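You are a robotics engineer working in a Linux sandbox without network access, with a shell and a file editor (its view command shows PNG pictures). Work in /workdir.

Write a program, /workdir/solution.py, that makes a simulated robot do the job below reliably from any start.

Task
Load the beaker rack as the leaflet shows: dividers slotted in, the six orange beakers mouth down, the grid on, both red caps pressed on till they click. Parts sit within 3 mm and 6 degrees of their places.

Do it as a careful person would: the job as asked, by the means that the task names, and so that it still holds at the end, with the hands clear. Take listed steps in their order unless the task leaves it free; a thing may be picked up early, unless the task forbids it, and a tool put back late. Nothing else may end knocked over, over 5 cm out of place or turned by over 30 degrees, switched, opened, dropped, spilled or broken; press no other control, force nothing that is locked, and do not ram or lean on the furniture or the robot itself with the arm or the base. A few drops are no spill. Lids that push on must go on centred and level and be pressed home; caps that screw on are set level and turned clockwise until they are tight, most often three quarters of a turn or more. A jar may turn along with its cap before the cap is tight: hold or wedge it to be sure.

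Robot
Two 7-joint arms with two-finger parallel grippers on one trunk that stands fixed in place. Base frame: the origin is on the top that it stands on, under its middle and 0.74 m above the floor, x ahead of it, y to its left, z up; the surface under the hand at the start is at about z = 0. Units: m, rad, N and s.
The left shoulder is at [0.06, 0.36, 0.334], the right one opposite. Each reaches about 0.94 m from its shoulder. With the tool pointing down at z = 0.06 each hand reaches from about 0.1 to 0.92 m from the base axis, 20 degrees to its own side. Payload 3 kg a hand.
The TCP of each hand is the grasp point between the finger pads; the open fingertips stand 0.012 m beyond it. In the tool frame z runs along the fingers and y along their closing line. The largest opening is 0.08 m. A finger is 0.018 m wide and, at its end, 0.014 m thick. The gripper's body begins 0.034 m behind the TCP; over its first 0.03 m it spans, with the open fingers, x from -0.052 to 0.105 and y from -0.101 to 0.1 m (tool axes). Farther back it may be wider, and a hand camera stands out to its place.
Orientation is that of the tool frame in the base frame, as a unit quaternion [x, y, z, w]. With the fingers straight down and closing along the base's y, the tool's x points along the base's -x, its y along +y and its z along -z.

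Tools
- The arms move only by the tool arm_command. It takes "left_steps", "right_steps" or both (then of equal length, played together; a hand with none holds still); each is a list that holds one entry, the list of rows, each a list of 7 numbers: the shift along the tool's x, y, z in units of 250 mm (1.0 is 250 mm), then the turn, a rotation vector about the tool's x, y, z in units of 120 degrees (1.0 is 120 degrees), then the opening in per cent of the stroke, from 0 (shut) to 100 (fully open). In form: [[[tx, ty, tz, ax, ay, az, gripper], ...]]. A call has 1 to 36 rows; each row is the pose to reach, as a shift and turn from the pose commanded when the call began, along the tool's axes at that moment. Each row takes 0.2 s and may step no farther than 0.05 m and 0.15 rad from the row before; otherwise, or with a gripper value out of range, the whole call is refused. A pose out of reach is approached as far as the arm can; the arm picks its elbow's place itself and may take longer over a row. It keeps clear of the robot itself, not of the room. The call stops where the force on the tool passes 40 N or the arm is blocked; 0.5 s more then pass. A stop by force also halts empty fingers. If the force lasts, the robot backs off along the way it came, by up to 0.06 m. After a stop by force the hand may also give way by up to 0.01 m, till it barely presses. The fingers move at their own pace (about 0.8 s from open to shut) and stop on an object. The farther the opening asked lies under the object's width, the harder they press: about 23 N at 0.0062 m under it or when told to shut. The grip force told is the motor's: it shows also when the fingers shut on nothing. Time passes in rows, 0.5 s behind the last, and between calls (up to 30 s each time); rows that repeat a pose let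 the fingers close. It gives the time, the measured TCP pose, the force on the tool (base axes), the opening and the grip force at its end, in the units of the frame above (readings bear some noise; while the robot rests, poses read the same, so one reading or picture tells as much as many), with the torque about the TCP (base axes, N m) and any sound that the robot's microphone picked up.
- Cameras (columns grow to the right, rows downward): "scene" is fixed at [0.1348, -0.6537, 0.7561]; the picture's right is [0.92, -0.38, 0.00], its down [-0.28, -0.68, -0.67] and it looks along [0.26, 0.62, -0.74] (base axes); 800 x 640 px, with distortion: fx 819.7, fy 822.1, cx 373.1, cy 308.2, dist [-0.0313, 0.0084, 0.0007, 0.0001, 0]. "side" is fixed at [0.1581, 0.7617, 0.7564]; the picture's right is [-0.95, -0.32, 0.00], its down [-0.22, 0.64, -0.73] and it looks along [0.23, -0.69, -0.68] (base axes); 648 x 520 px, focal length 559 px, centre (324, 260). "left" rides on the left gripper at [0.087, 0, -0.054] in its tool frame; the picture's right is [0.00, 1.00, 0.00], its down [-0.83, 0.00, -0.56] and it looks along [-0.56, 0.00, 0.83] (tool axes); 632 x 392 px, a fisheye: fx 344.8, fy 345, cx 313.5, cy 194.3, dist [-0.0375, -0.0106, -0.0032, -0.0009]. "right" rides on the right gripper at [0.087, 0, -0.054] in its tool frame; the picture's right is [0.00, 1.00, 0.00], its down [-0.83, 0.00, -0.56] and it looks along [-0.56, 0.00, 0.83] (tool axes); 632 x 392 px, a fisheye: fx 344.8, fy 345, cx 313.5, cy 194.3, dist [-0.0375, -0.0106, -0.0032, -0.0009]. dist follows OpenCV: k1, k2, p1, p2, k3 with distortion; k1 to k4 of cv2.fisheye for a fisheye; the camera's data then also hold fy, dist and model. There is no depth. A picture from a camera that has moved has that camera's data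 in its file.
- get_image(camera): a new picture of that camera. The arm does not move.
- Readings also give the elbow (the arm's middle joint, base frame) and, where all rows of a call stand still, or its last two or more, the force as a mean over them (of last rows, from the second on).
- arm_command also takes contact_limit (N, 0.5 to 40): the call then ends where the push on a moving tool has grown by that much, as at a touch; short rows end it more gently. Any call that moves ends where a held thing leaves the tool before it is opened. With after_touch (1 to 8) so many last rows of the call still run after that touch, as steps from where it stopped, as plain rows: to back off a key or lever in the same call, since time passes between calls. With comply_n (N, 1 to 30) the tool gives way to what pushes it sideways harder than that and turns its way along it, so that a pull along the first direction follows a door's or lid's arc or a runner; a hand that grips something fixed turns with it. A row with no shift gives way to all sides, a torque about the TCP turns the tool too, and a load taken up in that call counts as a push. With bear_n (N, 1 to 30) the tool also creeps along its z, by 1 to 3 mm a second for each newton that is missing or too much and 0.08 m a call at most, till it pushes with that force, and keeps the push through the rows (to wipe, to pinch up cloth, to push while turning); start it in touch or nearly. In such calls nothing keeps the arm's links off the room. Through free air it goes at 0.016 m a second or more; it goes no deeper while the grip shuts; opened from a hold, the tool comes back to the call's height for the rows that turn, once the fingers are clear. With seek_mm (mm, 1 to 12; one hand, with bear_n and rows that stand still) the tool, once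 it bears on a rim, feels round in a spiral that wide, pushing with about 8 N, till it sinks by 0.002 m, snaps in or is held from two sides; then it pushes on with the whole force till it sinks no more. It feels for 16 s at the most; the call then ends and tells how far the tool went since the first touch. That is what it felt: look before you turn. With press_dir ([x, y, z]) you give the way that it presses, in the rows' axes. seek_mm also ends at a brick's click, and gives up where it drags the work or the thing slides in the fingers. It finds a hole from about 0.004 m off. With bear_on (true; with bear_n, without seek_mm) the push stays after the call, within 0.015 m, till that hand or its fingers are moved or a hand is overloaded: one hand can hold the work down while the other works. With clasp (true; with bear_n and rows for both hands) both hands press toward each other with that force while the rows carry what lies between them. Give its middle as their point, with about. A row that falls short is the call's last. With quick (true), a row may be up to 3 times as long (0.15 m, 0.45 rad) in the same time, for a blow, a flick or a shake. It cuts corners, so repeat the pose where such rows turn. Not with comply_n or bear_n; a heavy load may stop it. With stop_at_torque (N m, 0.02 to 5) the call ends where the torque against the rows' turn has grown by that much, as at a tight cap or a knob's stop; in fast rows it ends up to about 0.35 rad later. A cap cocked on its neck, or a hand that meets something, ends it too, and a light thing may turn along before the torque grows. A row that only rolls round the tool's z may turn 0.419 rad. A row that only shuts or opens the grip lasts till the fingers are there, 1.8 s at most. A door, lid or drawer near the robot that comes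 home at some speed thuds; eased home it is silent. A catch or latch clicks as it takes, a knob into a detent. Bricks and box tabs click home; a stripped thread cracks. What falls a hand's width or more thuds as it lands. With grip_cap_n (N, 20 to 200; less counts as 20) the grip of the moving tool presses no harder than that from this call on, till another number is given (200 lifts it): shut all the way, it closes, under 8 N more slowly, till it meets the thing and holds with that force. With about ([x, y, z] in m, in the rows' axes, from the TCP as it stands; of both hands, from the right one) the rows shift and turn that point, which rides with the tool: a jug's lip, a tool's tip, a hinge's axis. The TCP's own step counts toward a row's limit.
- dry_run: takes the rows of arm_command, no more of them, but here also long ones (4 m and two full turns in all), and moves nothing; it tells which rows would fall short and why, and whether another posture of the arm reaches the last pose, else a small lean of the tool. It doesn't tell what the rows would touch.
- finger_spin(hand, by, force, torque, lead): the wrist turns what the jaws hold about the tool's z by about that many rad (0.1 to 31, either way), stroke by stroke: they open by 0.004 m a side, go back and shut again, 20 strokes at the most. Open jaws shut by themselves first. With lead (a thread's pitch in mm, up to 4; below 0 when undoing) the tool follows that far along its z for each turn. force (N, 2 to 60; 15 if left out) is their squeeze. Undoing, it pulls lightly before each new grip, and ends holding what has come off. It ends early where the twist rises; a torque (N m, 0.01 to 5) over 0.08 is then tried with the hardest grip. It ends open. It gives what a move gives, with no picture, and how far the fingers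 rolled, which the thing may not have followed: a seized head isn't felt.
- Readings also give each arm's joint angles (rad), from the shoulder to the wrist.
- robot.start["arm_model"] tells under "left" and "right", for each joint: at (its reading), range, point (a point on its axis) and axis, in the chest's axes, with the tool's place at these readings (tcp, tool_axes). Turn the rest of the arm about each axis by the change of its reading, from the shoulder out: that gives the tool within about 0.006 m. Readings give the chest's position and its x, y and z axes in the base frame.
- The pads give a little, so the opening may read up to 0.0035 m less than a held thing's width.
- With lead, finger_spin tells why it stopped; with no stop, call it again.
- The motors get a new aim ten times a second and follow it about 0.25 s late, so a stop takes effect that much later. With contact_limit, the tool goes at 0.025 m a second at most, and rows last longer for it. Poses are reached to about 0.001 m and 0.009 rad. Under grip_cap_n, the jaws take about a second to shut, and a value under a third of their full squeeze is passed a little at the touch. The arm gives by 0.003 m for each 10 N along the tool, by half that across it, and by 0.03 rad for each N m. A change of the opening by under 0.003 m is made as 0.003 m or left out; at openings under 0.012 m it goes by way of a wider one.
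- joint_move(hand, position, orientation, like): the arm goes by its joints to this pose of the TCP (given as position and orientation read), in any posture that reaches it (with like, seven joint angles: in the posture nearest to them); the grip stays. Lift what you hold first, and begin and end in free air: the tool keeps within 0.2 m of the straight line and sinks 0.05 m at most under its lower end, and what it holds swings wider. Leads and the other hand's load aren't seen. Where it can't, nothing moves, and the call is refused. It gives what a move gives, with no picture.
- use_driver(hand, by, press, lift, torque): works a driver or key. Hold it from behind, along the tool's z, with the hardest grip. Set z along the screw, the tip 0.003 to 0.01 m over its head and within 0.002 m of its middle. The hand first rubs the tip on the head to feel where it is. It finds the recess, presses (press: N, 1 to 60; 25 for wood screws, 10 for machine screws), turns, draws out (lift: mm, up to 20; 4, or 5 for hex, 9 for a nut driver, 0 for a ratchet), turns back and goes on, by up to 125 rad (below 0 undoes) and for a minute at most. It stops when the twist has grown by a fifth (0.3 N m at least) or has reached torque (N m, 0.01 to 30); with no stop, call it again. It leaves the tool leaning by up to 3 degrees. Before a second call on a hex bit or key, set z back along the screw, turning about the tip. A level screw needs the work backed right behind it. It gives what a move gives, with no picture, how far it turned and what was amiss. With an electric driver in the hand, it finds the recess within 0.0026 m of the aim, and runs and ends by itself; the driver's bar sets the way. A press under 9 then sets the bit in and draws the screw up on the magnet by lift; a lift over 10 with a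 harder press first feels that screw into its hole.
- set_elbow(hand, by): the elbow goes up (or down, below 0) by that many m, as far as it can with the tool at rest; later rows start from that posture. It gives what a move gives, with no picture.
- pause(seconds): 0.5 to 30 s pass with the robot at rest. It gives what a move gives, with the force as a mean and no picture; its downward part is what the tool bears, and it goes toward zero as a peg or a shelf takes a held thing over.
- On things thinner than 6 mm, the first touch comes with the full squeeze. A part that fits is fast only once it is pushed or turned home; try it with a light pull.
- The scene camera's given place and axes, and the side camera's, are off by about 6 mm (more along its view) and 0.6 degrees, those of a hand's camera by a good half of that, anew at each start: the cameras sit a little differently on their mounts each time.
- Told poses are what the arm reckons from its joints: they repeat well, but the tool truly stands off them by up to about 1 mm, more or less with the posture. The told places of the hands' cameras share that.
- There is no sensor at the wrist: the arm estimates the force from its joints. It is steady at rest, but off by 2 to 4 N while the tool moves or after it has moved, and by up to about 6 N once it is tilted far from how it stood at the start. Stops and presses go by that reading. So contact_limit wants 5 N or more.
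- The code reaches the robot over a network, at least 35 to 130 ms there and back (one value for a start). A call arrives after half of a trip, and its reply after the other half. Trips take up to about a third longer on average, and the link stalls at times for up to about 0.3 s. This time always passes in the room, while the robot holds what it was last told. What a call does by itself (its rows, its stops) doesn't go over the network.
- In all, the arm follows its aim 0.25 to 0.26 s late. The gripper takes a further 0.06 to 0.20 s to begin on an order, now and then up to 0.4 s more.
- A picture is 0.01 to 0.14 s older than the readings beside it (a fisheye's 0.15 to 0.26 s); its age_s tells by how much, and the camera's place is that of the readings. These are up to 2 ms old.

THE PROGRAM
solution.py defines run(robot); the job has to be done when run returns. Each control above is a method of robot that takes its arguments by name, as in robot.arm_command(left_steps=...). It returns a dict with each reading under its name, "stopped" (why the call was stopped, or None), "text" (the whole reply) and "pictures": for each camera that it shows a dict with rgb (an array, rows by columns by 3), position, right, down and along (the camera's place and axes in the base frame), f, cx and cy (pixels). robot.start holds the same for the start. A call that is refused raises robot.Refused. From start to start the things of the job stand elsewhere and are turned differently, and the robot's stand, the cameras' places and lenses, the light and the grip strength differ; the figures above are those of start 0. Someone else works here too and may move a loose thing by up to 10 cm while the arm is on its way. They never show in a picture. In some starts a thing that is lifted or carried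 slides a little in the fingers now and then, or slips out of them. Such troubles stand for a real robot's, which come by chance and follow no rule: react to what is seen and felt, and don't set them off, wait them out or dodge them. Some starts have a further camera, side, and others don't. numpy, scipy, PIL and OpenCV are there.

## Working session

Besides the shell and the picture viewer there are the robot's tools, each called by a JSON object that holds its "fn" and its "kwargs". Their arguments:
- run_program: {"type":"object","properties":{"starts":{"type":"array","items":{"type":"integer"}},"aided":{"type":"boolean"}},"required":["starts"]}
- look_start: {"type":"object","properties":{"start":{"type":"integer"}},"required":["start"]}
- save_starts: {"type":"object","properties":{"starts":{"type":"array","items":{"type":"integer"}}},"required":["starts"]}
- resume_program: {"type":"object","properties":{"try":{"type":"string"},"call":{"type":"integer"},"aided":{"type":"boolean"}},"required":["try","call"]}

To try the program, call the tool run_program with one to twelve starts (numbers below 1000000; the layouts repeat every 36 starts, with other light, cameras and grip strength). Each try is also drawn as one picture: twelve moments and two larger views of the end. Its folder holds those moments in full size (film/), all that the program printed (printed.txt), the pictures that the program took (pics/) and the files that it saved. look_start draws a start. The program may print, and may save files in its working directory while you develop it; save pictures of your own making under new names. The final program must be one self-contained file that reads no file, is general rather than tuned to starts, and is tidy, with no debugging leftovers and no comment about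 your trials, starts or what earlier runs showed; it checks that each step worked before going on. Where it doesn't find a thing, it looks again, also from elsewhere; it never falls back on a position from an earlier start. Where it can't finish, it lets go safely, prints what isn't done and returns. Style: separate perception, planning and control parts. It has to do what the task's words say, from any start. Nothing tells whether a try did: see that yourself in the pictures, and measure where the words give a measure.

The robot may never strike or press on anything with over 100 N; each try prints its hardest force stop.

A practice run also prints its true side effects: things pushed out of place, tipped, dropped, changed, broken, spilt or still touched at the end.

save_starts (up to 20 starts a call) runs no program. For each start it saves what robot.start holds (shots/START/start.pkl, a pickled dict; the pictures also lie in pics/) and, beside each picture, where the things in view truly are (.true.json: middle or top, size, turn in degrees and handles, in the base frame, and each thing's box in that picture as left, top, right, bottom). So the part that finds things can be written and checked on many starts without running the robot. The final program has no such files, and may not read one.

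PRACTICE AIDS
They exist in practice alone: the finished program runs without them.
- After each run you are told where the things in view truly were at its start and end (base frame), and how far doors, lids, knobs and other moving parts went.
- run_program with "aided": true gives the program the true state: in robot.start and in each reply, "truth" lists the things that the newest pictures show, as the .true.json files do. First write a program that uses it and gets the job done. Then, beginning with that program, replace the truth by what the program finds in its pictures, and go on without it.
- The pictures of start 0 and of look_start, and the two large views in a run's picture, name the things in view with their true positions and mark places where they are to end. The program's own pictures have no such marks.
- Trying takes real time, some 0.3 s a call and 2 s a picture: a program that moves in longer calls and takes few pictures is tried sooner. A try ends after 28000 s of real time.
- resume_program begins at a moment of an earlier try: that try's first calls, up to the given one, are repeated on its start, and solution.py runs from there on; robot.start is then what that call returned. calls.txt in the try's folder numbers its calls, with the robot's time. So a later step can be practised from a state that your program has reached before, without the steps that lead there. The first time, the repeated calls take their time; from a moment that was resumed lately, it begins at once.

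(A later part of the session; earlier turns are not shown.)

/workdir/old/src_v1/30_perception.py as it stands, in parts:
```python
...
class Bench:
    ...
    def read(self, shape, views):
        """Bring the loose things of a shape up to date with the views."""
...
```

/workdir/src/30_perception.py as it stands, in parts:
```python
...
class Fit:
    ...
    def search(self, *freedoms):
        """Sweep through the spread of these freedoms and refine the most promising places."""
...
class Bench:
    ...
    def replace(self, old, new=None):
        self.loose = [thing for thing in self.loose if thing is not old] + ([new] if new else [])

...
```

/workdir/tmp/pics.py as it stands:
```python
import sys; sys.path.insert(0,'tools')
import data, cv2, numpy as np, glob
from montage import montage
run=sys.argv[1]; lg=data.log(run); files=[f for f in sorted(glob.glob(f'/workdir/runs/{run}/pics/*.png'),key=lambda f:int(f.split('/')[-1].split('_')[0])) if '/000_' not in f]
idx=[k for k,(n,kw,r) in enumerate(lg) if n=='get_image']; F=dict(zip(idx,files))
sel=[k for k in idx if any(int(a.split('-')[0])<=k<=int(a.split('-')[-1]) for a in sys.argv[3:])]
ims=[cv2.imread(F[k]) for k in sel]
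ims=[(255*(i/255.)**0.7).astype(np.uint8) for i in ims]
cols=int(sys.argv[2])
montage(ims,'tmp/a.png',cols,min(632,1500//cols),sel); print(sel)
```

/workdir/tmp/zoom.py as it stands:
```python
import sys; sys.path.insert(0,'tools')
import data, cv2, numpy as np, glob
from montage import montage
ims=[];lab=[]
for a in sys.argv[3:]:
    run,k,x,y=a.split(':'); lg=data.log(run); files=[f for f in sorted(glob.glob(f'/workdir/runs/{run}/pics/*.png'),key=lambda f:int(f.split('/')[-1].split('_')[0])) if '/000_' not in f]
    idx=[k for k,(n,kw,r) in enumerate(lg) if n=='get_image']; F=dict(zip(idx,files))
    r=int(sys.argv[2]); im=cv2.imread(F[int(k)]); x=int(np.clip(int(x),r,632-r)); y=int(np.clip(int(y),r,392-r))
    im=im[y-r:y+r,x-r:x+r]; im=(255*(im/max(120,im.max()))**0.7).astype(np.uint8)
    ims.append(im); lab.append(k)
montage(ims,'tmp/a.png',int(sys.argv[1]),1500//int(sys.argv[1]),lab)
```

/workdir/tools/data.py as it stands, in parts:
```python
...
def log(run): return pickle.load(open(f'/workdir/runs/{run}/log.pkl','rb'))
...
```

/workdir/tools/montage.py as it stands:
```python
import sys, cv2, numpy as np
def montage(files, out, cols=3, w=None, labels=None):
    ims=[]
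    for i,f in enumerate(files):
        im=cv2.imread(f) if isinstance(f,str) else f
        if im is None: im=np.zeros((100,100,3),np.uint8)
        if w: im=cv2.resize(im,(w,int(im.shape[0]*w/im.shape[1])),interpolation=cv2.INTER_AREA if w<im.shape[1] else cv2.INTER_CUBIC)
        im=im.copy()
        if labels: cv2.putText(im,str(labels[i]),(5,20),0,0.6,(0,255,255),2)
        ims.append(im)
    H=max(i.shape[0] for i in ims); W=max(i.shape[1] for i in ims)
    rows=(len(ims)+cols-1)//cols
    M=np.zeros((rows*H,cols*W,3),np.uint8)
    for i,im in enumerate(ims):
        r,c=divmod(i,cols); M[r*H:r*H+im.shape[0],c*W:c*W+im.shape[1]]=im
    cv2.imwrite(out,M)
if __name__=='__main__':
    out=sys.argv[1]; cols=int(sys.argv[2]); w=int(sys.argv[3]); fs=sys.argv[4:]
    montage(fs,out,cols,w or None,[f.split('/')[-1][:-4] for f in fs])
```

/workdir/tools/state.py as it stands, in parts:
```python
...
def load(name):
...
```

```bash
cd /workdir; export OMP_NUM_THREADS=1 OPENBLAS_NUM_THREADS=1; python3 tmp/pics.py 024_start35 3 208-228; python3 - <<'EOF'
import pickle,numpy as np
lg=pickle.load(open(f'/workdir/runs/024_start35/log.pkl','rb'))
for k in range(209,234):
    n,kw,r=lg[k]
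    print(k,n,r.get('left_width'),r.get('heard'),[(t['centre'],t['tilt']) for t in r.get('truth',[]) if 'orange' in t['name'] and t['centre'][1]>-0.1])
EOF
```

```text
[208, 210, 213, 215, 222, 225, 228]
209 arm_command 0.0462 None [([0.17, 0.014, 0.047], 179)]
210 get_image None None [([0.17, 0.014, 0.047], 179)]
211 arm_command 0.0462 None [([0.17, 0.014, 0.047], 179)]
212 arm_command 0.046 None [([0.17, 0.014, 0.047], 179), ([0.209, 0.074, 0.189], 176)]
213 get_image None None [([0.17, 0.014, 0.047], 179), ([0.209, 0.074, 0.189], 176)]
214 arm_command 0.046 None [([0.17, 0.014, 0.047], 179), ([0.208, 0.072, 0.114], 179)]
215 get_image None None [([0.17, 0.014, 0.047], 179), ([0.208, 0.072, 0.114], 179)]
216 arm_command 0.046 None [([0.17, 0.014, 0.047], 179), ([0.208, 0.071, 0.11], 178)]
217 arm_command 0.046 None [([0.17, 0.014, 0.047], 179), ([0.208, 0.073, 0.11], 178)]
218 arm_command 0.046 None [([0.17, 0.014, 0.047], 179), ([0.208, 0.072, 0.049], 178)]
219 arm_command 0.056 None [([0.17, 0.014, 0.047], 179), ([0.204, 0.073, 0.05], 177)]
220 arm_command 0.056 None [([0.17, 0.014, 0.047], 179), ([0.204, 0.074, 0.13], 177)]
221 arm_command 0.08 None [([0.17, 0.014, 0.047], 179), ([0.192, 0.075, 0.13], 177)]
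222 get_image None None [([0.17, 0.014, 0.047], 179), ([0.192, 0.075, 0.13], 177)]
223 joint_move 0.08 None [([0.17, 0.014, 0.047], 179), ([0.236, 0.056, 0.145], 177)]
224 arm_command 0.08 None [([0.17, 0.014, 0.047], 179), ([0.236, 0.056, 0.145], 177)]
225 get_image None None [([0.17, 0.014, 0.047], 179), ([0.236, 0.056, 0.145], 177)]
226 joint_move 0.08 None [([0.17, 0.014, 0.047], 179), ([0.216, 0.057, 0.148], 163)]
227 arm_command 0.08 None [([0.17, 0.014, 0.047], 179), ([0.216, 0.057, 0.148], 163)]
228 get_image None None [([0.17, 0.014, 0.047], 179), ([0.216, 0.057, 0.148], 163)]
229 arm_command 0.08 None [([0.17, 0.013, 0.047], 179), ([0.235, 0.188, 0.04], 0)]
230 arm_command 0.08 None [([0.17, 0.013, 0.047], 179), ([0.235, 0.188, 0.04], 0)]
231 joint_move 0.08 None [([0.17, 0.013, 0.047], 179), ([0.235, 0.188, 0.04], 0)]
232 joint_move 0.08 None [([0.17, 0.013, 0.047], 179), ([0.235, 0.188, 0.04], 0)]
233 arm_command 0.08 None [([0.17, 0.013, 0.047], 179), ([0.235, 0.188, 0.04], 0)]
```

View /workdir/tmp/a.png

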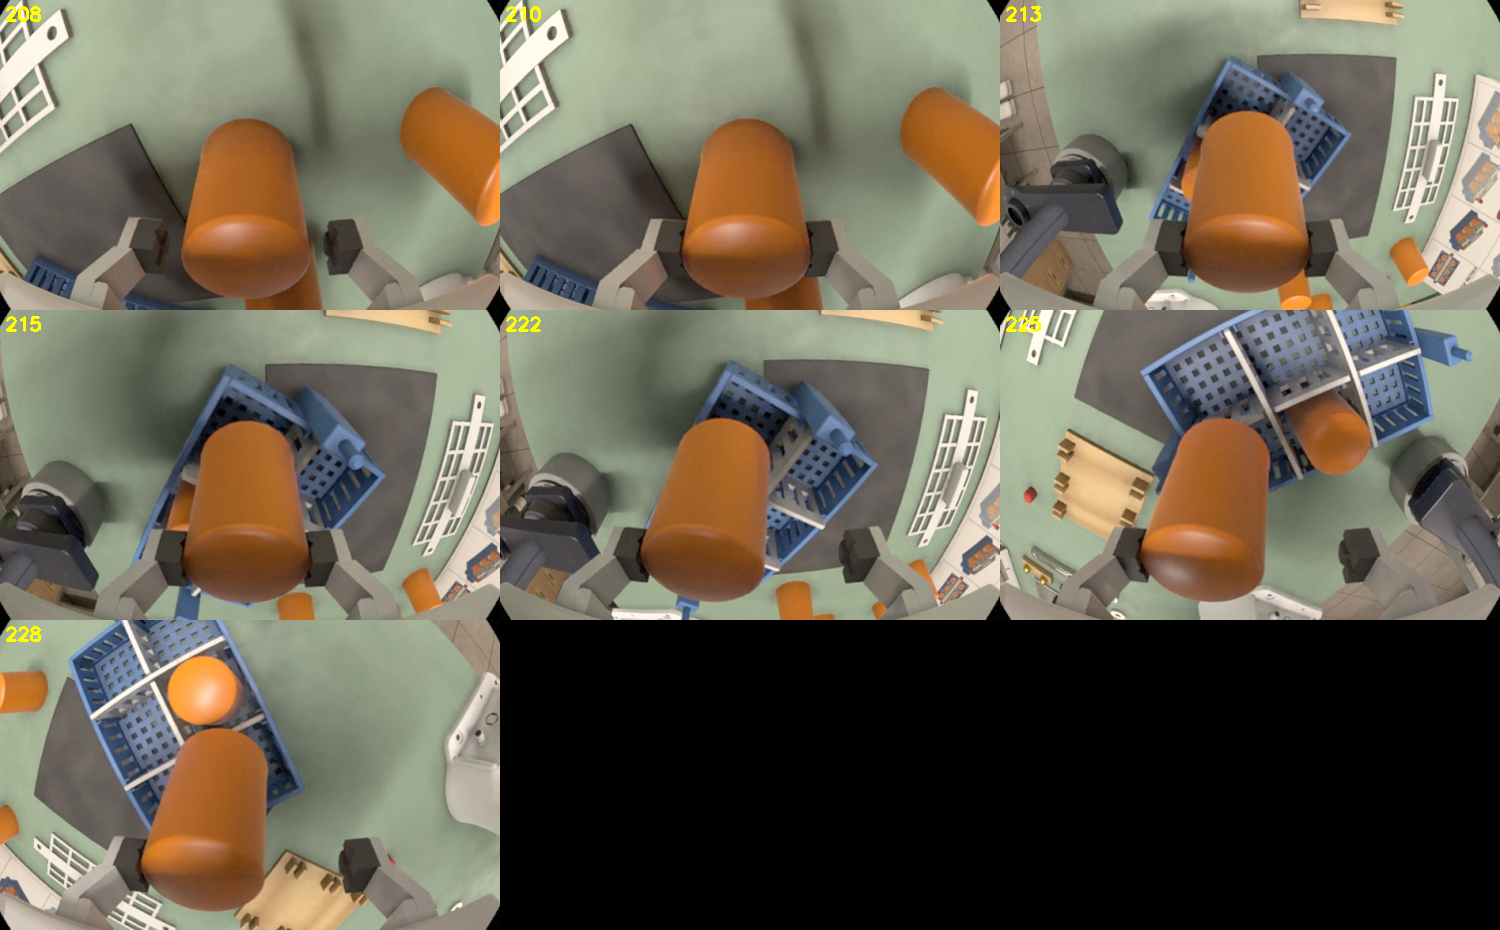

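```bash
cd /workdir; export OMP_NUM_THREADS=1 OPENBLAS_NUM_THREADS=1; python3 tmp/zoom.py 4 45 024_start35:210:225:300 024_start35:213:200:300 024_start35:215:225:310 024_start35:222:175:310 024_start35:210:405:300 024_start35:213:400:300 024_start35:215:405:310 024_start35:222:470:310; python3 - <<'EOF'
import pickle,numpy as np
lg=pickle.load(open(f'/workdir/runs/024_start35/log.pkl','rb'))
for k in (209,212,218,219,220,221):
    print(k,lg[k][2]['text'][:900].replace('\n',' | ')[:600]); print()
EOF
```

```text
209 time: 420.1 | left_position: [0.3494, -0.2155, 0.0742] | left_orientation: [0.983, -0.17, 0.072, 0.01] | left_ft_force: [2.0, -1.8, 0.6] | left_mean force: [1.96, -1.83, 0.61] | left_moment: [0.0, 0.18, 0.16] | left_width: 0.0462 | left_finger_force: 41.0 | left_joint angles: [1.133, 0.627, -0.021, 1.915, -0.19, 0.508, -2.206] | left_elbow: [0.1681, 0.1321, 0.5421] | right_position: [0.3305, -0.6597, 0.3399] | right_orientation: [0.383, 0.924, 0.0, 0.0] | right_ft_force: [-0.6, 1.2, 1.0] | right_mean force: [-0.57, 1.23, 1.02] | right_moment: [-0.1, -0.18, -0.08] | right_width: 0.08 | right_fi

212 time: 428.0 | left_position: [0.2079, 0.0725, 0.225] | left_orientation: [0.728, 0.682, 0.06, -0.037] | left_ft_force: [1.1, -1.7, 0.2] | left_mean force: [1.18, -1.62, 0.0] | left_moment: [0.32, 0.09, 0.08] | left_width: 0.046 | left_finger_force: 39.7 | left_joint angles: [1.103, -0.478, 0.031, 2.833, -0.098, 0.897, -0.44] | left_elbow: [0.025, 0.4231, 0.6528] | right_position: [0.3306, -0.6595, 0.3399] | right_orientation: [0.383, 0.924, 0.0, 0.0] | right_ft_force: [-0.1, 1.1, 1.0] | right_mean force: [-0.12, 1.12, 0.98] | right_moment: [-0.05, -0.11, -0.01] | right_width: 0.08 | right_fing

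218 time: 440.6 | left_position: [0.2077, 0.0732, 0.0855] | left_orientation: [0.725, 0.688, 0.032, -0.013] | left_ft_force: [2.6, -2.9, 1.1] | left_mean force: [2.71, -3.01, 1.16] | left_moment: [0.31, 0.23, 0.13] | left_width: 0.046 | left_finger_force: 39.5 | left_joint angles: [1.037, -0.017, 0.042, 2.929, -0.195, 0.279, -0.356] | left_elbow: [0.0961, 0.292, 0.6511] | right_position: [0.3305, -0.6597, 0.3399] | right_orientation: [0.384, 0.924, 0.0, 0.0] | right_ft_force: [-0.1, 1.1, 0.9] | right_mean force: [-0.16, 1.17, 0.95] | right_moment: [-0.07, -0.08, -0.02] | right_width: 0.08 | right_

219 time: 442.0 | left_position: [0.2078, 0.0732, 0.0854] | left_orientation: [0.725, 0.688, 0.032, -0.013] | left_ft_force: [2.8, -3.0, 1.1] | left_mean force: [2.71, -2.98, 1.12] | left_moment: [0.34, 0.25, 0.15] | left_width: 0.056 | left_finger_force: 0.1 | left_joint angles: [1.037, -0.017, 0.042, 2.929, -0.195, 0.279, -0.356] | left_elbow: [0.0961, 0.292, 0.6511] | right_position: [0.3305, -0.6597, 0.3399] | right_orientation: [0.384, 0.924, 0.0, 0.0] | right_ft_force: [-0.2, 1.2, 0.8] | right_mean force: [-0.15, 1.16, 0.93] | right_moment: [-0.05, -0.11, -0.02] | right_width: 0.08 | right_f

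220 time: 444.7 | left_position: [0.2076, 0.0735, 0.1655] | left_orientation: [0.726, 0.687, 0.032, -0.013] | left_ft_force: [1.0, -0.3, -0.1] | left_mean force: [0.92, -0.34, -0.13] | left_moment: [-0.11, 0.21, -0.04] | left_width: 0.056 | left_finger_force: 0.0 | left_joint angles: [1.075, -0.344, 0.037, 2.93, -0.07, 0.6, -0.456] | left_elbow: [0.044, 0.3842, 0.659] | right_position: [0.3305, -0.6596, 0.3399] | right_orientation: [0.384, 0.924, 0.0, 0.0] | right_ft_force: [-0.1, 1.1, 0.9] | right_mean force: [-0.13, 1.12, 0.92] | right_moment: [-0.04, -0.12, -0.02] | right_width: 0.08 | right_fi

221 time: 446.3 | left_position: [0.2076, 0.0735, 0.1654] | left_orientation: [0.726, 0.687, 0.032, -0.013] | left_ft_force: [1.0, -0.4, -0.1] | left_mean force: [0.97, -0.37, -0.08] | left_moment: [-0.12, 0.2, -0.03] | left_width: 0.08 | left_finger_force: 0.1 | left_joint angles: [1.075, -0.344, 0.037, 2.93, -0.072, 0.6, -0.456] | left_elbow: [0.044, 0.3842, 0.659] | right_position: [0.3305, -0.6597, 0.3399] | right_orientation: [0.384, 0.924, 0.0, 0.0] | right_ft_force: [-0.1, 1.1, 0.8] | right_mean force: [-0.14, 1.13, 0.91] | right_moment: [-0.04, -0.11, -0.01] | right_width: 0.08 | right_fin
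```

View /workdir/tmp/a.png

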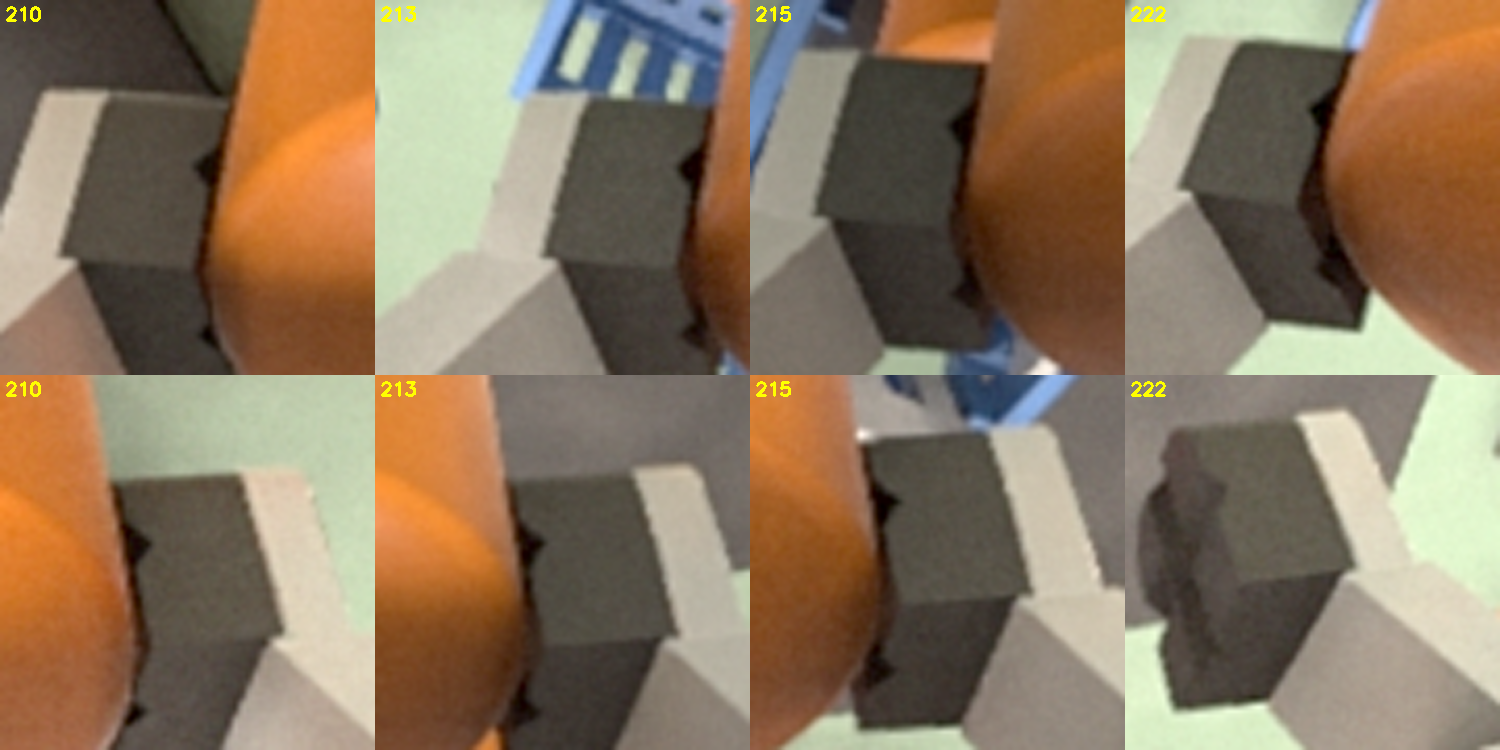

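```bash
cd /workdir; export OMP_NUM_THREADS=1 OPENBLAS_NUM_THREADS=1; cat > tmp/rel.py <<'EOF'
import pickle,glob,numpy as np,sys
from scipy.spatial.transform import Rotation as R
np.set_printoptions(precision=1,suppress=True,linewidth=200)
for f in sorted(glob.glob(f'runs/{sys.argv[1]}*/log.pkl')):
    lg=pickle.load(open(f,'rb')); out=[]; force=0
    for k,(n,kw,r) in enumerate(lg[:-3]):
        if n=='arm_command' and 'contact_limit' in kw and lg[k+1][0]=='arm_command':
            side='left' if 'left_steps' in kw else 'right'
            w=r[side+'_width']; r2=lg[k+1][2]; r3=lg[k+2][2]
            if 0.043<w<0.05 and r[side+'_finger_force']>10 and r2.get(side+'_width',0)>w+0.004 and 'truth' in r:
                p=np.array(r[side+'_position']); T=R.from_quat(r[side+'_orientation']).as_matrix()
                def near(r):
                    B=[np.array(t['centre']) for t in r['truth'] if 'orange' in t['name']]
                    return min(B,key=lambda c:np.linalg.norm(c-p+[0,0,0.035])) if B else np.zeros(3)
                d=(near(r3)-near(r))*1e3; y=T[:,1]; x=np.cross(y,[0,0,1]); e=(near(r)-p)*1e3
                force=r[side+'_finger_force']
                out.append('w%.1f p%.0f in(%.1f %.1f) mv(%.1f %.1f %.0f)'%(w*1e3,np.degrees(np.arccos(-T[2,2])),e@x,e@y,d@x,d@y,d[2]))
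    print(f.split('/')[1],force,' | '.join(out))
EOF
python3 tmp/rel.py 024
```

```text
024_start0 22.5 w45.5 p35 in(262.1 20.1) mv(0.0 0.0 0) | w47.0 p9 in(1.5 0.3) mv(0.0 0.0 -1) | w46.6 p6 in(1.5 0.7) mv(2.0 0.2 -2) | w47.0 p6 in(0.7 0.3) mv(1.0 0.1 -1) | w47.4 p1 in(0.3 0.6) mv(0.9 0.4 -1) | w47.4 p1 in(-0.8 -0.4) mv(1.9 1.1 -1)
024_start1 42.8 w46.2 p40 in(-243.1 -219.6) mv(0.0 0.0 0) | w46.5 p48 in(-356.3 -78.9) mv(0.0 0.0 0) | w46.9 p32 in(171.7 371.1) mv(0.0 0.0 0) | w45.9 p24 in(1.0 -0.1) mv(0.0 -0.0 -1) | w47.9 p45 in(4.4 -0.2) mv(0.0 0.0 0) | w46.5 p24 in(0.9 -0.8) mv(0.8 0.6 -2)
024_start16 26.5 w46.0 p52 in(-338.9 -98.1) mv(0.0 0.0 0) | w46.5 p7 in(183.1 -249.4) mv(0.0 0.0 0) | w46.7 p31 in(-204.3 288.6) mv(0.0 0.0 0) | w46.7 p23 in(21.3 258.1) mv(0.0 0.0 0) | w47.6 p1 in(-63.9 -205.4) mv(0.0 0.0 0) | w46.0 p1 in(-63.9 -206.3) mv(0.0 0.0 0) | w46.9 p9 in(0.4 -0.3) mv(-0.5 0.9 -1)
024_start22 22.2 w47.0 p16 in(98.4 237.2) mv(0.0 0.0 0) | w47.4 p25 in(198.2 -13.7) mv(0.0 0.0 0) | w47.7 p1 in(144.4 184.5) mv(0.0 0.0 0) | w47.4 p3 in(-153.1 66.3) mv(0.0 0.0 0) | w48.0 p1 in(-38.0 157.8) mv(0.0 0.0 0) | w47.7 p1 in(0.8 0.6) mv(1.4 -0.1 -2)
024_start3 40.6 w46.0 p51 in(-32.7 -144.3) mv(0.0 0.0 0) | w46.8 p14 in(-98.6 -188.9) mv(0.0 0.0 0) | w47.6 p7 in(9.6 169.9) mv(0.0 0.0 0) | w45.6 p17 in(164.0 -162.6) mv(0.0 0.0 0) | w47.6 p2 in(1.4 -0.3) mv(0.7 0.6 -2) | w46.8 p1 in(-1.4 0.8) mv(0.9 0.4 -1)
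024_start32 21.2 w46.5 p52 in(254.6 235.1) mv(0.0 0.0 0) | w46.8 p48 in(108.2 263.1) mv(0.0 0.0 0) | w46.8 p19 in(-54.4 -278.2) mv(0.0 0.0 0) | w46.8 p49 in(104.6 265.1) mv(0.0 0.0 0) | w46.5 p24 in(200.4 -321.2) mv(0.0 0.0 0) | w46.8 p0 in(198.5 -321.9) mv(0.0 0.0 0) | w47.1 p32 in(-61.7 -317.2) mv(0.0 0.0 0) | w46.8 p32 in(272.0 34.9) mv(0.0 0.0 0) | w46.8 p0 in(-204.9 -97.5) mv(0.0 0.0 0) | w46.8 p24 in(0.8 0.0) mv(0.0 -0.0 -1)
024_start34 20.7 w46.4 p56 in(290.9 52.9) mv(0.0 0.0 0) | w46.0 p53 in(-102.9 307.9) mv(0.0 0.0 0) | w46.4 p39 in(-111.7 403.9) mv(0.0 0.0 0) | w46.8 p31 in(-93.9 373.3) mv(0.0 0.0 0)
024_start35 40.8 w46.2 p52 in(0.4 -0.6) mv(-1.0 0.1 -1) | w46.0 p4 in(1.2 -0.6) mv(59.9 -34.9 -2) | w46.0 p24 in(-0.4 -0.5) mv(0.7 0.7 -1) | w46.5 p7 in(0.7 -0.8) mv(1.0 0.0 -1)
024_start4 27.5 w46.0 p55 in(-310.9 -131.1) mv(0.0 0.0 0) | w46.8 p52 in(28.4 287.5) mv(0.0 0.0 0) | w46.8 p23 in(20.8 191.4) mv(0.0 0.0 0) | w46.8 p9 in(24.0 -243.1) mv(0.0 0.0 0) | w46.8 p1 in(-233.6 -67.7) mv(0.0 0.0 0) | w46.8 p9 in(-0.3 0.5) mv(-0.6 0.8 0)
024_start5 25.6 w46.0 p47 in(-63.3 -190.0) mv(0.0 0.0 0) | w46.8 p6 in(-88.9 -98.2) mv(0.0 0.0 0) | w47.6 p2 in(-1.3 0.7) mv(-0.5 -0.8 0) | w46.4 p2 in(1.5 -0.1) mv(1.4 -0.2 -1) | w47.2 p0 in(0.5 -0.1) mv(1.4 -0.2 -1) | w47.6 p1 in(-0.9 -0.3) mv(-1.4 0.1 -2)
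024_start7 23.8 w46.0 p17 in(76.6 -145.0) mv(0.0 0.0 0) | w46.7 p16 in(133.6 -177.8) mv(0.0 0.0 0) | w46.4 p1 in(228.3 -175.5) mv(0.0 0.0 0) | w47.5 p1 in(3.5 -314.9) mv(0.0 0.0 0) | w46.7 p15 in(0.4 1.0) mv(0.7 -0.7 -2) | w46.7 p2 in(0.4 0.2) mv(2.2 0.1 -3)
024_start9 38.6 w46.8 p53 in(-1.2 0.2) mv(0.1 1.0 -3) | w46.6 p8 in(0.2 -0.7) mv(0.0 -0.0 -1) | w47.2 p1 in(0.1 -0.1) mv(0.8 0.6 -3) | w46.3 p1 in(0.8 0.1) mv(1.0 0.3 -1) | w47.3 p1 in(0.3 0.1) mv(1.0 0.3 -2) | w46.3 p16 in(-1.3 0.7) mv(0.0 0.0 -1)
```

```bash
cd /workdir; export OMP_NUM_THREADS=1 OPENBLAS_NUM_THREADS=1; cat > tmp/bias.py <<'EOF'
import pickle,glob,numpy as np,sys,re
from scipy.spatial.transform import Rotation as R
np.set_printoptions(precision=2,suppress=True,linewidth=200)
A=[]
vec=lambda l,i=0:np.array(re.findall(r'\[([^\]]*)\]',l)[i].split(),float)
for pre in sys.argv[1:]:
  for f in sorted(glob.glob(f'runs/{pre}*/log.pkl')):
    lg=pickle.load(open(f,'rb')); N=open(f.replace('log.pkl','notes.txt')).read().split('\n'); cur=None; out=[]
    for l in N:
        if ' cal ' in l: yaw=np.radians(float(re.search(r' y(-?[\d.]+) ',l).group(1)))
        if ' pick ' in l: cur=dict(grip=vec(l,1),load=np.zeros(6)) if 'beaker(' in l else None
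        if cur and '  load ' in l: cur['load']+=vec(l)
        if cur and ' gripped' in l: cur['F']=float(l.split()[-1]); cur['w']=float(l.split()[-2])
        if cur and ' inserted ' in l:
            k=int(l.split()[0][1:]); side=l.split()[2]; T=R.from_quat(lg[k][2][side+'_orientation']).as_matrix()
            cur.update(T=T,ins=vec(l),side=side)
        if cur and ' placed ' in l and 'T' in cur and float(l.split()[3])>0.55:
            Q=R.from_rotvec([0,0,yaw]).as_matrix(); e=Q@vec(l)[:3]; i=Q@cur['ins'][:3]; y=cur['T'][:,1]; x=np.cross(y,[0,0,-1])
            pitch=np.degrees(np.arcsin(cur['T'][2,0])); ir=Q@cur['ins'][3:]
            A.append([pitch,cur['grip'][2],cur['F'],e@x,e@y,i@x,i@y,cur['ins'][2],ir@y,ir@x,cur['load'][4],cur['side']=='left']); cur=None
A=np.array(A); print('pitch z F | ex ey | insx insy insz insry insrx | swing left')
for a in A[np.argsort(A[:,0])]: print(a)
print(A.mean(0)); print(A.std(0))
EOF
python3 tmp/bias.py 024
```

```text
pitch z F | ex ey | insx insy insz insry insrx | swing left
[-31.94  81.    21.2    2.19  -0.13   0.55  -0.19   0.5    0.06   0.08   0.     0.  ]
[-31.5   81.    20.9    0.82   0.35   0.15   0.78   1.7    0.23   0.2   -0.4    0.  ]
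[-24.39  81.    20.9   -2.3    0.52   0.21   0.6    1.1   -0.3   -0.     0.1    1.  ]
[-19.07  81.    20.5    0.55  -2.12   0.25  -0.34   1.2    0.41   0.19   0.     1.  ]
[-16.61  81.    24.    -0.64   0.9   -0.24   0.22   1.2    0.12  -0.19   0.6    1.  ]
[-16.15  81.    24.2    0.54  -1.31  -0.2   -1.04   1.6    0.05   0.09   0.1    1.  ]
[-15.58  81.    22.5   -1.2    0.75   0.04   0.35   1.3    0.14  -0.01   0.9    1.  ]
[-8.56 74.   23.1  -1.68 -0.49 -0.26 -0.51  1.4  -0.08  0.2   0.5   1.  ]
[-8.21 81.   39.6  -0.74 -0.18  0.1  -0.02  0.8  -0.21  0.06  0.1   1.  ]
[-6.81 81.   28.3  -0.4   0.4   0.6   0.81  0.9  -0.1   0.    0.    1.  ]
[-2.67 74.   22.   -1.51 -0.22 -0.52 -0.32  0.9  -0.14 -0.01  1.6   0.  ]
[-2.11 74.   24.1  -0.64  0.9   0.05 -0.22  1.1  -0.36  0.04  1.7   1.  ]
[-1.59 74.   40.9  -1.46  0.55 -0.41  0.13  1.3  -0.09  0.05  0.3   1.  ]
[-1.52 74.   26.5  -0.95 -1.2   0.45 -0.53  0.9   0.05  0.22  0.5   1.  ]
[-1.25 74.   40.1  -0.73  0.56 -0.17 -0.26  1.4  -0.33 -0.24  1.1   1.  ]
[-1.16 81.   26.9  -0.6   0.41 -0.37  0.62  1.1  -0.3   0.12  0.    1.  ]
[-1.13 74.   24.3  -1.15  0.21  0.29 -0.21  1.2  -0.16 -0.15  0.8   1.  ]
[-0.73 74.   24.1  -1.59 -0.36  0.15  0.26  1.1   0.31  0.06  0.9   1.  ]
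[-0.73 74.   39.6  -0.24  0.59  0.72  0.09  1.1   0.08 -0.06  0.7   1.  ]
[-0.69 74.   22.   -1.15  0.64 -0.02  0.53  0.5  -0.25 -0.2   0.1   0.  ]
[-0.56 74.   40.   -1.55  1.03 -0.61  0.21  1.8   0.22  0.02  0.8   1.  ]
[-0.52 74.   22.8  -1.76 -0.54 -0.54 -0.42  1.8  -0.31  0.26  1.1   1.  ]
[-0.22 81.   20.8   0.64 -0.19  0.35 -0.25  0.9  -0.2   0.03  0.    1.  ]
[ 0.03 81.   20.6   0.2  -1.    0.3  -0.2   0.6   0.1   0.2   0.    1.  ]
[ 0.13 74.   23.2  -0.27  1.61  0.19  0.92  0.2   0.13  0.06  1.3   1.  ]
[ 0.21 74.   26.1  -1.72  0.65 -0.28  0.02  0.9  -0.13 -0.15  0.6   0.  ]
[ 0.24 81.   28.1  -1.72  0.91  0.28  0.82  0.5  -0.43 -0.1   0.    1.  ]
[ 0.35 74.   28.   -1.9  -1.02 -0.27 -0.14  1.2  -0.33  0.24  0.    1.  ]
[ 0.47 74.   23.2  -0.73  0.56 -0.13  0.16  1.1  -0.12 -0.29  0.8   1.  ]
[ 0.83 74.   26.1   0.65  0.16 -0.06  0.1   1.2  -0.14 -0.01 -0.4   0.  ]
[ 0.91 74.   21.6   0.22  0.73  0.36  0.72  1.2   0.16  0.27  0.4   1.  ]
[ 1.44 74.   40.7  -0.2   0.69 -0.29  0.11  0.9   0.18 -0.37  0.4   0.  ]
[ 2.02 74.   25.8   0.09  0.03  0.26 -0.11  1.3   0.29  0.21 -0.9   1.  ]
[ 5.63 74.   22.9  -1.26  0.25 -0.41 -0.63  1.1  -0.    0.    2.4   0.  ]
[ 5.69 74.   25.4  -0.15 -0.26  0.54 -0.66  1.    0.    0.    1.2   1.  ]
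[ 6.08 74.   23.5  -0.25 -0.48  0.34 -0.24  0.7   0.07  0.08  0.6   0.  ]
[ 6.73 74.   41.1  -1.69  0.87 -0.6   0.31  1.5  -0.36  0.02  0.5   0.  ]
[ 6.94 74.   40.8  -0.36 -1.37 -0.23 -0.57  0.9  -0.05 -0.09  1.1   1.  ]
[ 8.42 81.   26.8  -1.97 -0.17 -0.62 -0.22  2.1  -0.08 -0.06  0.2   1.  ]
[ 9.01 74.   28.3  -1.34  0.73 -0.49  0.66  0.4  -0.01 -0.14  0.1   1.  ]
[ 9.14 81.   27.4  -0.24  0.33 -0.04 -0.37  1.2   0.42 -0.04  0.3   1.  ]
[13.89 81.   41.3  -0.98  0.1   0.18 -0.37  0.4  -0.13 -0.15  0.6   1.  ]
[15.28 81.   24.4  -1.01  0.69 -0.71 -0.38  1.    0.07  0.19  0.8   0.  ]
[16.34 81.   39.6   0.3   0.53  0.42  0.04  1.2  -0.    0.   -0.4   0.  ]
[17.16 81.   41.1   0.5   1.25  0.54  1.17  0.8   0.07 -0.13  0.3   1.  ]
[23.05 81.   27.2  -0.64 -0.77 -0.54 -0.35  0.8  -0.01  0.    0.3   0.  ]
[23.11 81.   27.9  -0.32 -1.16  0.4  -0.48  0.7   0.02  0.28  0.3   0.  ]
[23.53 81.   42.8  -1.37 -0.24 -0.05 -0.55  1.3  -0.13 -0.15  0.4   0.  ]
[23.56 81.   43.6  -1.2   0.75  0.04  0.37  1.4  -0.24 -0.33  0.3   0.  ]
[23.61 81.   21.7  -0.07 -0.86  0.46 -0.39  1.1  -0.08 -0.06  0.3   0.  ]
[24.35 81.   40.9  -0.07 -0.4   0.15 -0.33  0.   -0.08 -0.12  0.5   0.  ]
[24.99 81.   22.   -0.14  0.01  0.44 -0.66  0.8   0.23 -0.19  0.1   0.  ]
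[30.82 81.   27.6  -1.56  0.23 -0.66  0.27  1.4  -0.05  0.31 -0.1   0.  ]
[31.49 81.   21.   -0.68  0.58  0.07  0.07  1.    0.    0.    0.5   0.  ]
[31.69 81.   42.8  -0.98 -0.07 -0.67 -0.07  0.9  -0.09 -0.03  0.2   0.  ]
[35.23 81.   23.1  -0.59 -0.81 -0.25 -0.43  0.4  -0.02  0.22  6.1   0.  ]
[39.43 81.   21.3  -1.24  0.4   0.15  0.13  1.3  -0.22  0.05  0.3   0.  ]
[39.74 81.   42.8   0.06  0.13  0.32  0.01  1.1  -0.19  0.07  0.2   0.  ]
[46.73 81.   26.2  -1.43 -0.13 -0.37  0.25  0.9  -0.14 -0.04  0.2   0.  ]
[48.01 81.   42.8  -0.24 -0.33 -0.33 -0.54  1.3   0.05  0.22  0.2   0.  ]
[48.46 81.   21.    2.23  1.39  0.29 -0.11  0.6  -0.11 -0.49 -0.5   0.  ]
[48.98 81.   21.7   1.62  0.18  0.6  -0.52  0.9   0.08  0.07 -0.9   0.  ]
[51.1  81.   41.    1.98 -0.25 -0.12 -0.16  1.9   0.06  0.31 -0.4   0.  ]
[51.59 81.   26.6   0.08 -0.06  0.01 -0.16  0.9   0.44  0.11  0.1   0.  ]
[51.66 81.   41.1   1.23 -1.32  0.23 -0.59  1.   -0.02  0.28 -0.9   0.  ]
[51.85 81.   28.1   2.15  0.07  0.77 -0.1   2.    0.12 -0.19 -0.6   0.  ]
[52.33 81.   21.    0.15  0.69  0.21 -0.29  1.5  -0.    0.   -0.2   0.  ]
[52.75 81.   21.2   1.54 -0.28  0.06 -0.08  0.6   0.29 -0.12 -0.6   0.  ]
[52.87 81.   39.6   1.32  0.28  0.3  -0.28  1.4   0.05 -0.09 -0.9   0.  ]
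[55.29 81.   27.    1.61  0.81  0.12  0.22  1.7  -0.05 -0.09 -0.1   0.  ]
[55.73 81.   20.9   1.56 -0.11  0.33 -0.43  1.4  -0.17 -0.1   0.1   0.  ]
[13.74 78.44 28.85 -0.34  0.08  0.03 -0.05  1.08 -0.02  0.01  0.37  0.46]
[23.01  3.37  8.01  1.11  0.72  0.37  0.44  0.41  0.19  0.17  0.91  0.5 ]
```

```bash
cd /workdir; export OMP_NUM_THREADS=1 OPENBLAS_NUM_THREADS=1; cat >> tmp/bias.py <<'EOF'
print('regress')
ok=np.abs(A[:,10])<1.8
for cols,name in (([5,8,10],'insx insry swing'),([5,8,10,0],'+pitch'),([5,8,0],'insx insry pitch')):
    M=np.c_[A[ok][:,cols],np.ones(ok.sum())]; c,res,*_=np.linalg.lstsq(M,A[ok,3],rcond=None); print(name,c,np.std(A[ok,3]-M@c))
M=np.c_[A[ok][:,[6,9,11]],np.ones(ok.sum())]; c=np.linalg.lstsq(M,A[ok,4],rcond=None)[0]; print('y',c,np.std(A[ok,4]-M@c))
EOF
python3 tmp/bias.py 024 | tail -5; grep -E "pick.*beaker|  load|placed" runs/024_start7/notes.txt | cut -c1-170 | sed -n 4,30p
```

```text
regress
insx insry swing [ 1.17  1.29 -0.82 -0.12] 0.7748428747261903
+pitch [ 1.19  1.31 -0.62  0.01 -0.33] 0.7367085389716651
insx insry pitch [ 1.39  1.55  0.02 -0.57] 0.7950316725769546
y [ 1.01 -1.56 -0.11  0.18] 0.4721341599786379
#172 pick left beaker(0.2534 -0.3101 0.0003 y0.0 l0.1 s1.00) moved [0.4 0.5 -0.3 -0.0 -0.0 -0.0] grip [0.0 0.0 81.0 0.0 164.0 0.0] 4.93 place
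#183   load 70 0.84 [0.2 0.0 -0.1 -0.1 0.3 0.0]
#185   load 70 0.84 [0.3 -0.1 -0.0 0.1 0.3 -0.2]
#198   placed 189 0.67 [-0.1 -1.1 -0.2  0.  -0.   0. ]
#207 pick left beaker(0.1726 -0.2015 -0.0003 y-0.0 l0.2 s0.99) moved [0.3 0.1 -0.8 0.0 -0.1 -0.0] grip [0.0 0.0 81.0 0.0 164.0 0.0] 5.17 place
#217   load 71 0.79 [0.5 -0.2 -1.0 0.1 0.7 -0.2]
#219   load 72 0.72 [0.0 -0.2 0.2 0.0 -0.6 -0.1]
#232   placed 185 0.68 [-0.2  1.4 -0.1  0.   0.   0. ]
#240 pick left beaker(0.3384 -0.3148 0.0001 y0.0 l0.3 s1.00) moved [0.3 0.2 0.4 -0.2 0.0 -0.0] grip [0.0 0.0 74.0 0.0 180.0 0.0] 5.69 place
#250   load 65 0.65 [0.3 0.0 0.6 -0.1 0.4 0.0]
#252   load 64 0.83 [0.3 0.0 -0.1 0.0 0.4 -0.0]
#265   placed 194 0.72 [-1.  -0.6 -0.1  0.   0.   0. ]
#272 pick left beaker(0.4575 -0.2244 -0.0004 y-0.0 l0.2 s0.99) moved [0.3 -0.1 -0.6 -0.2 -0.1 -0.0] grip [0.0 0.0 74.0 0.0 180.0 0.0] 5.73 place
#303 pick left beaker(0.4586 -0.2218 -0.0004 y0.0 l0.3 s1.00) moved [0.1 0.3 0.0 0.2 -0.1 -0.0] grip [0.0 0.0 74.0 0.0 180.0 0.0] 5.76 place
#329 pick left beaker(0.4096 -0.2614 -0.0002 y0.0 l0.2 s0.99) moved [-0.0 -0.2 0.1 -0.2 0.1 0.0] grip [0.0 0.0 74.0 0.0 180.0 0.0] 5.75 place
#339   load 62 0.71 [0.6 0.0 -0.1 0.1 1.1 -0.0]
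#341   load 61 0.9 [-0.0 -0.1 -0.0 0.0 -0.2 0.0]
#354   placed 186 0.85 [-1.1 -1.2 -0.2 -0.  -0.  -0. ]
#364 pick right beaker(0.4440 -0.3636 0.0006 y0.0 l0.2 s0.98) moved [-0.2 0.2 0.3 -0.2 0.1 -0.0] grip [0.0 0.0 81.0 -0.0 -164.0 -0.0] 5.25 place
#372 pick right beaker(0.4439 -0.3634 0.0005 y0.0 l0.2 s1.00) moved [-0.1 0.2 -0.1 0.0 -0.0 0.0] grip [0.0 0.0 81.0 -0.0 -164.0 -0.0] 5.25 place
#380 pick right beaker(0.4440 -0.3636 0.0005 y0.0 l0.2 s0.99) moved [0.1 -0.1 0.0 0.0 0.1 0.0] grip [0.0 0.0 81.0 -0.0 -164.0 -0.0] 5.25 place
#388 pick right beaker(0.4442 -0.3636 0.0005 y0.0 l0.2 s0.99) moved [0.2 -0.0 -0.0 -0.1 0.0 -0.0] grip [0.0 0.0 81.0 -0.0 -164.0 -0.0] 5.25 place
#396 pick right beaker(0.4438 -0.3635 0.0005 y0.0 l0.2 s0.99) moved [-0.4 0.1 -0.1 0.0 0.0 0.0] grip [0.0 0.0 81.0 -0.0 -164.0 -0.0] 5.25 place
#407   load 68 1 [0.3 0.0 0.1 0.0 0.3 -0.0]
#409   load 68 0.94 [0.1 -0.0 0.3 0.1 0.5 0.1]
#422   placed 197 0.74 [-1.   0.7 -0.   0.  -0.   0. ]
#433 pick left beaker(0.3526 -0.2258 -0.0003 y0.0 l0.2 s1.00) moved [0.0 0.4 -0.5 -0.0 0.1 0.0] grip [0.0 0.0 74.0 0.0 180.0 0.0] 5.59 place
```

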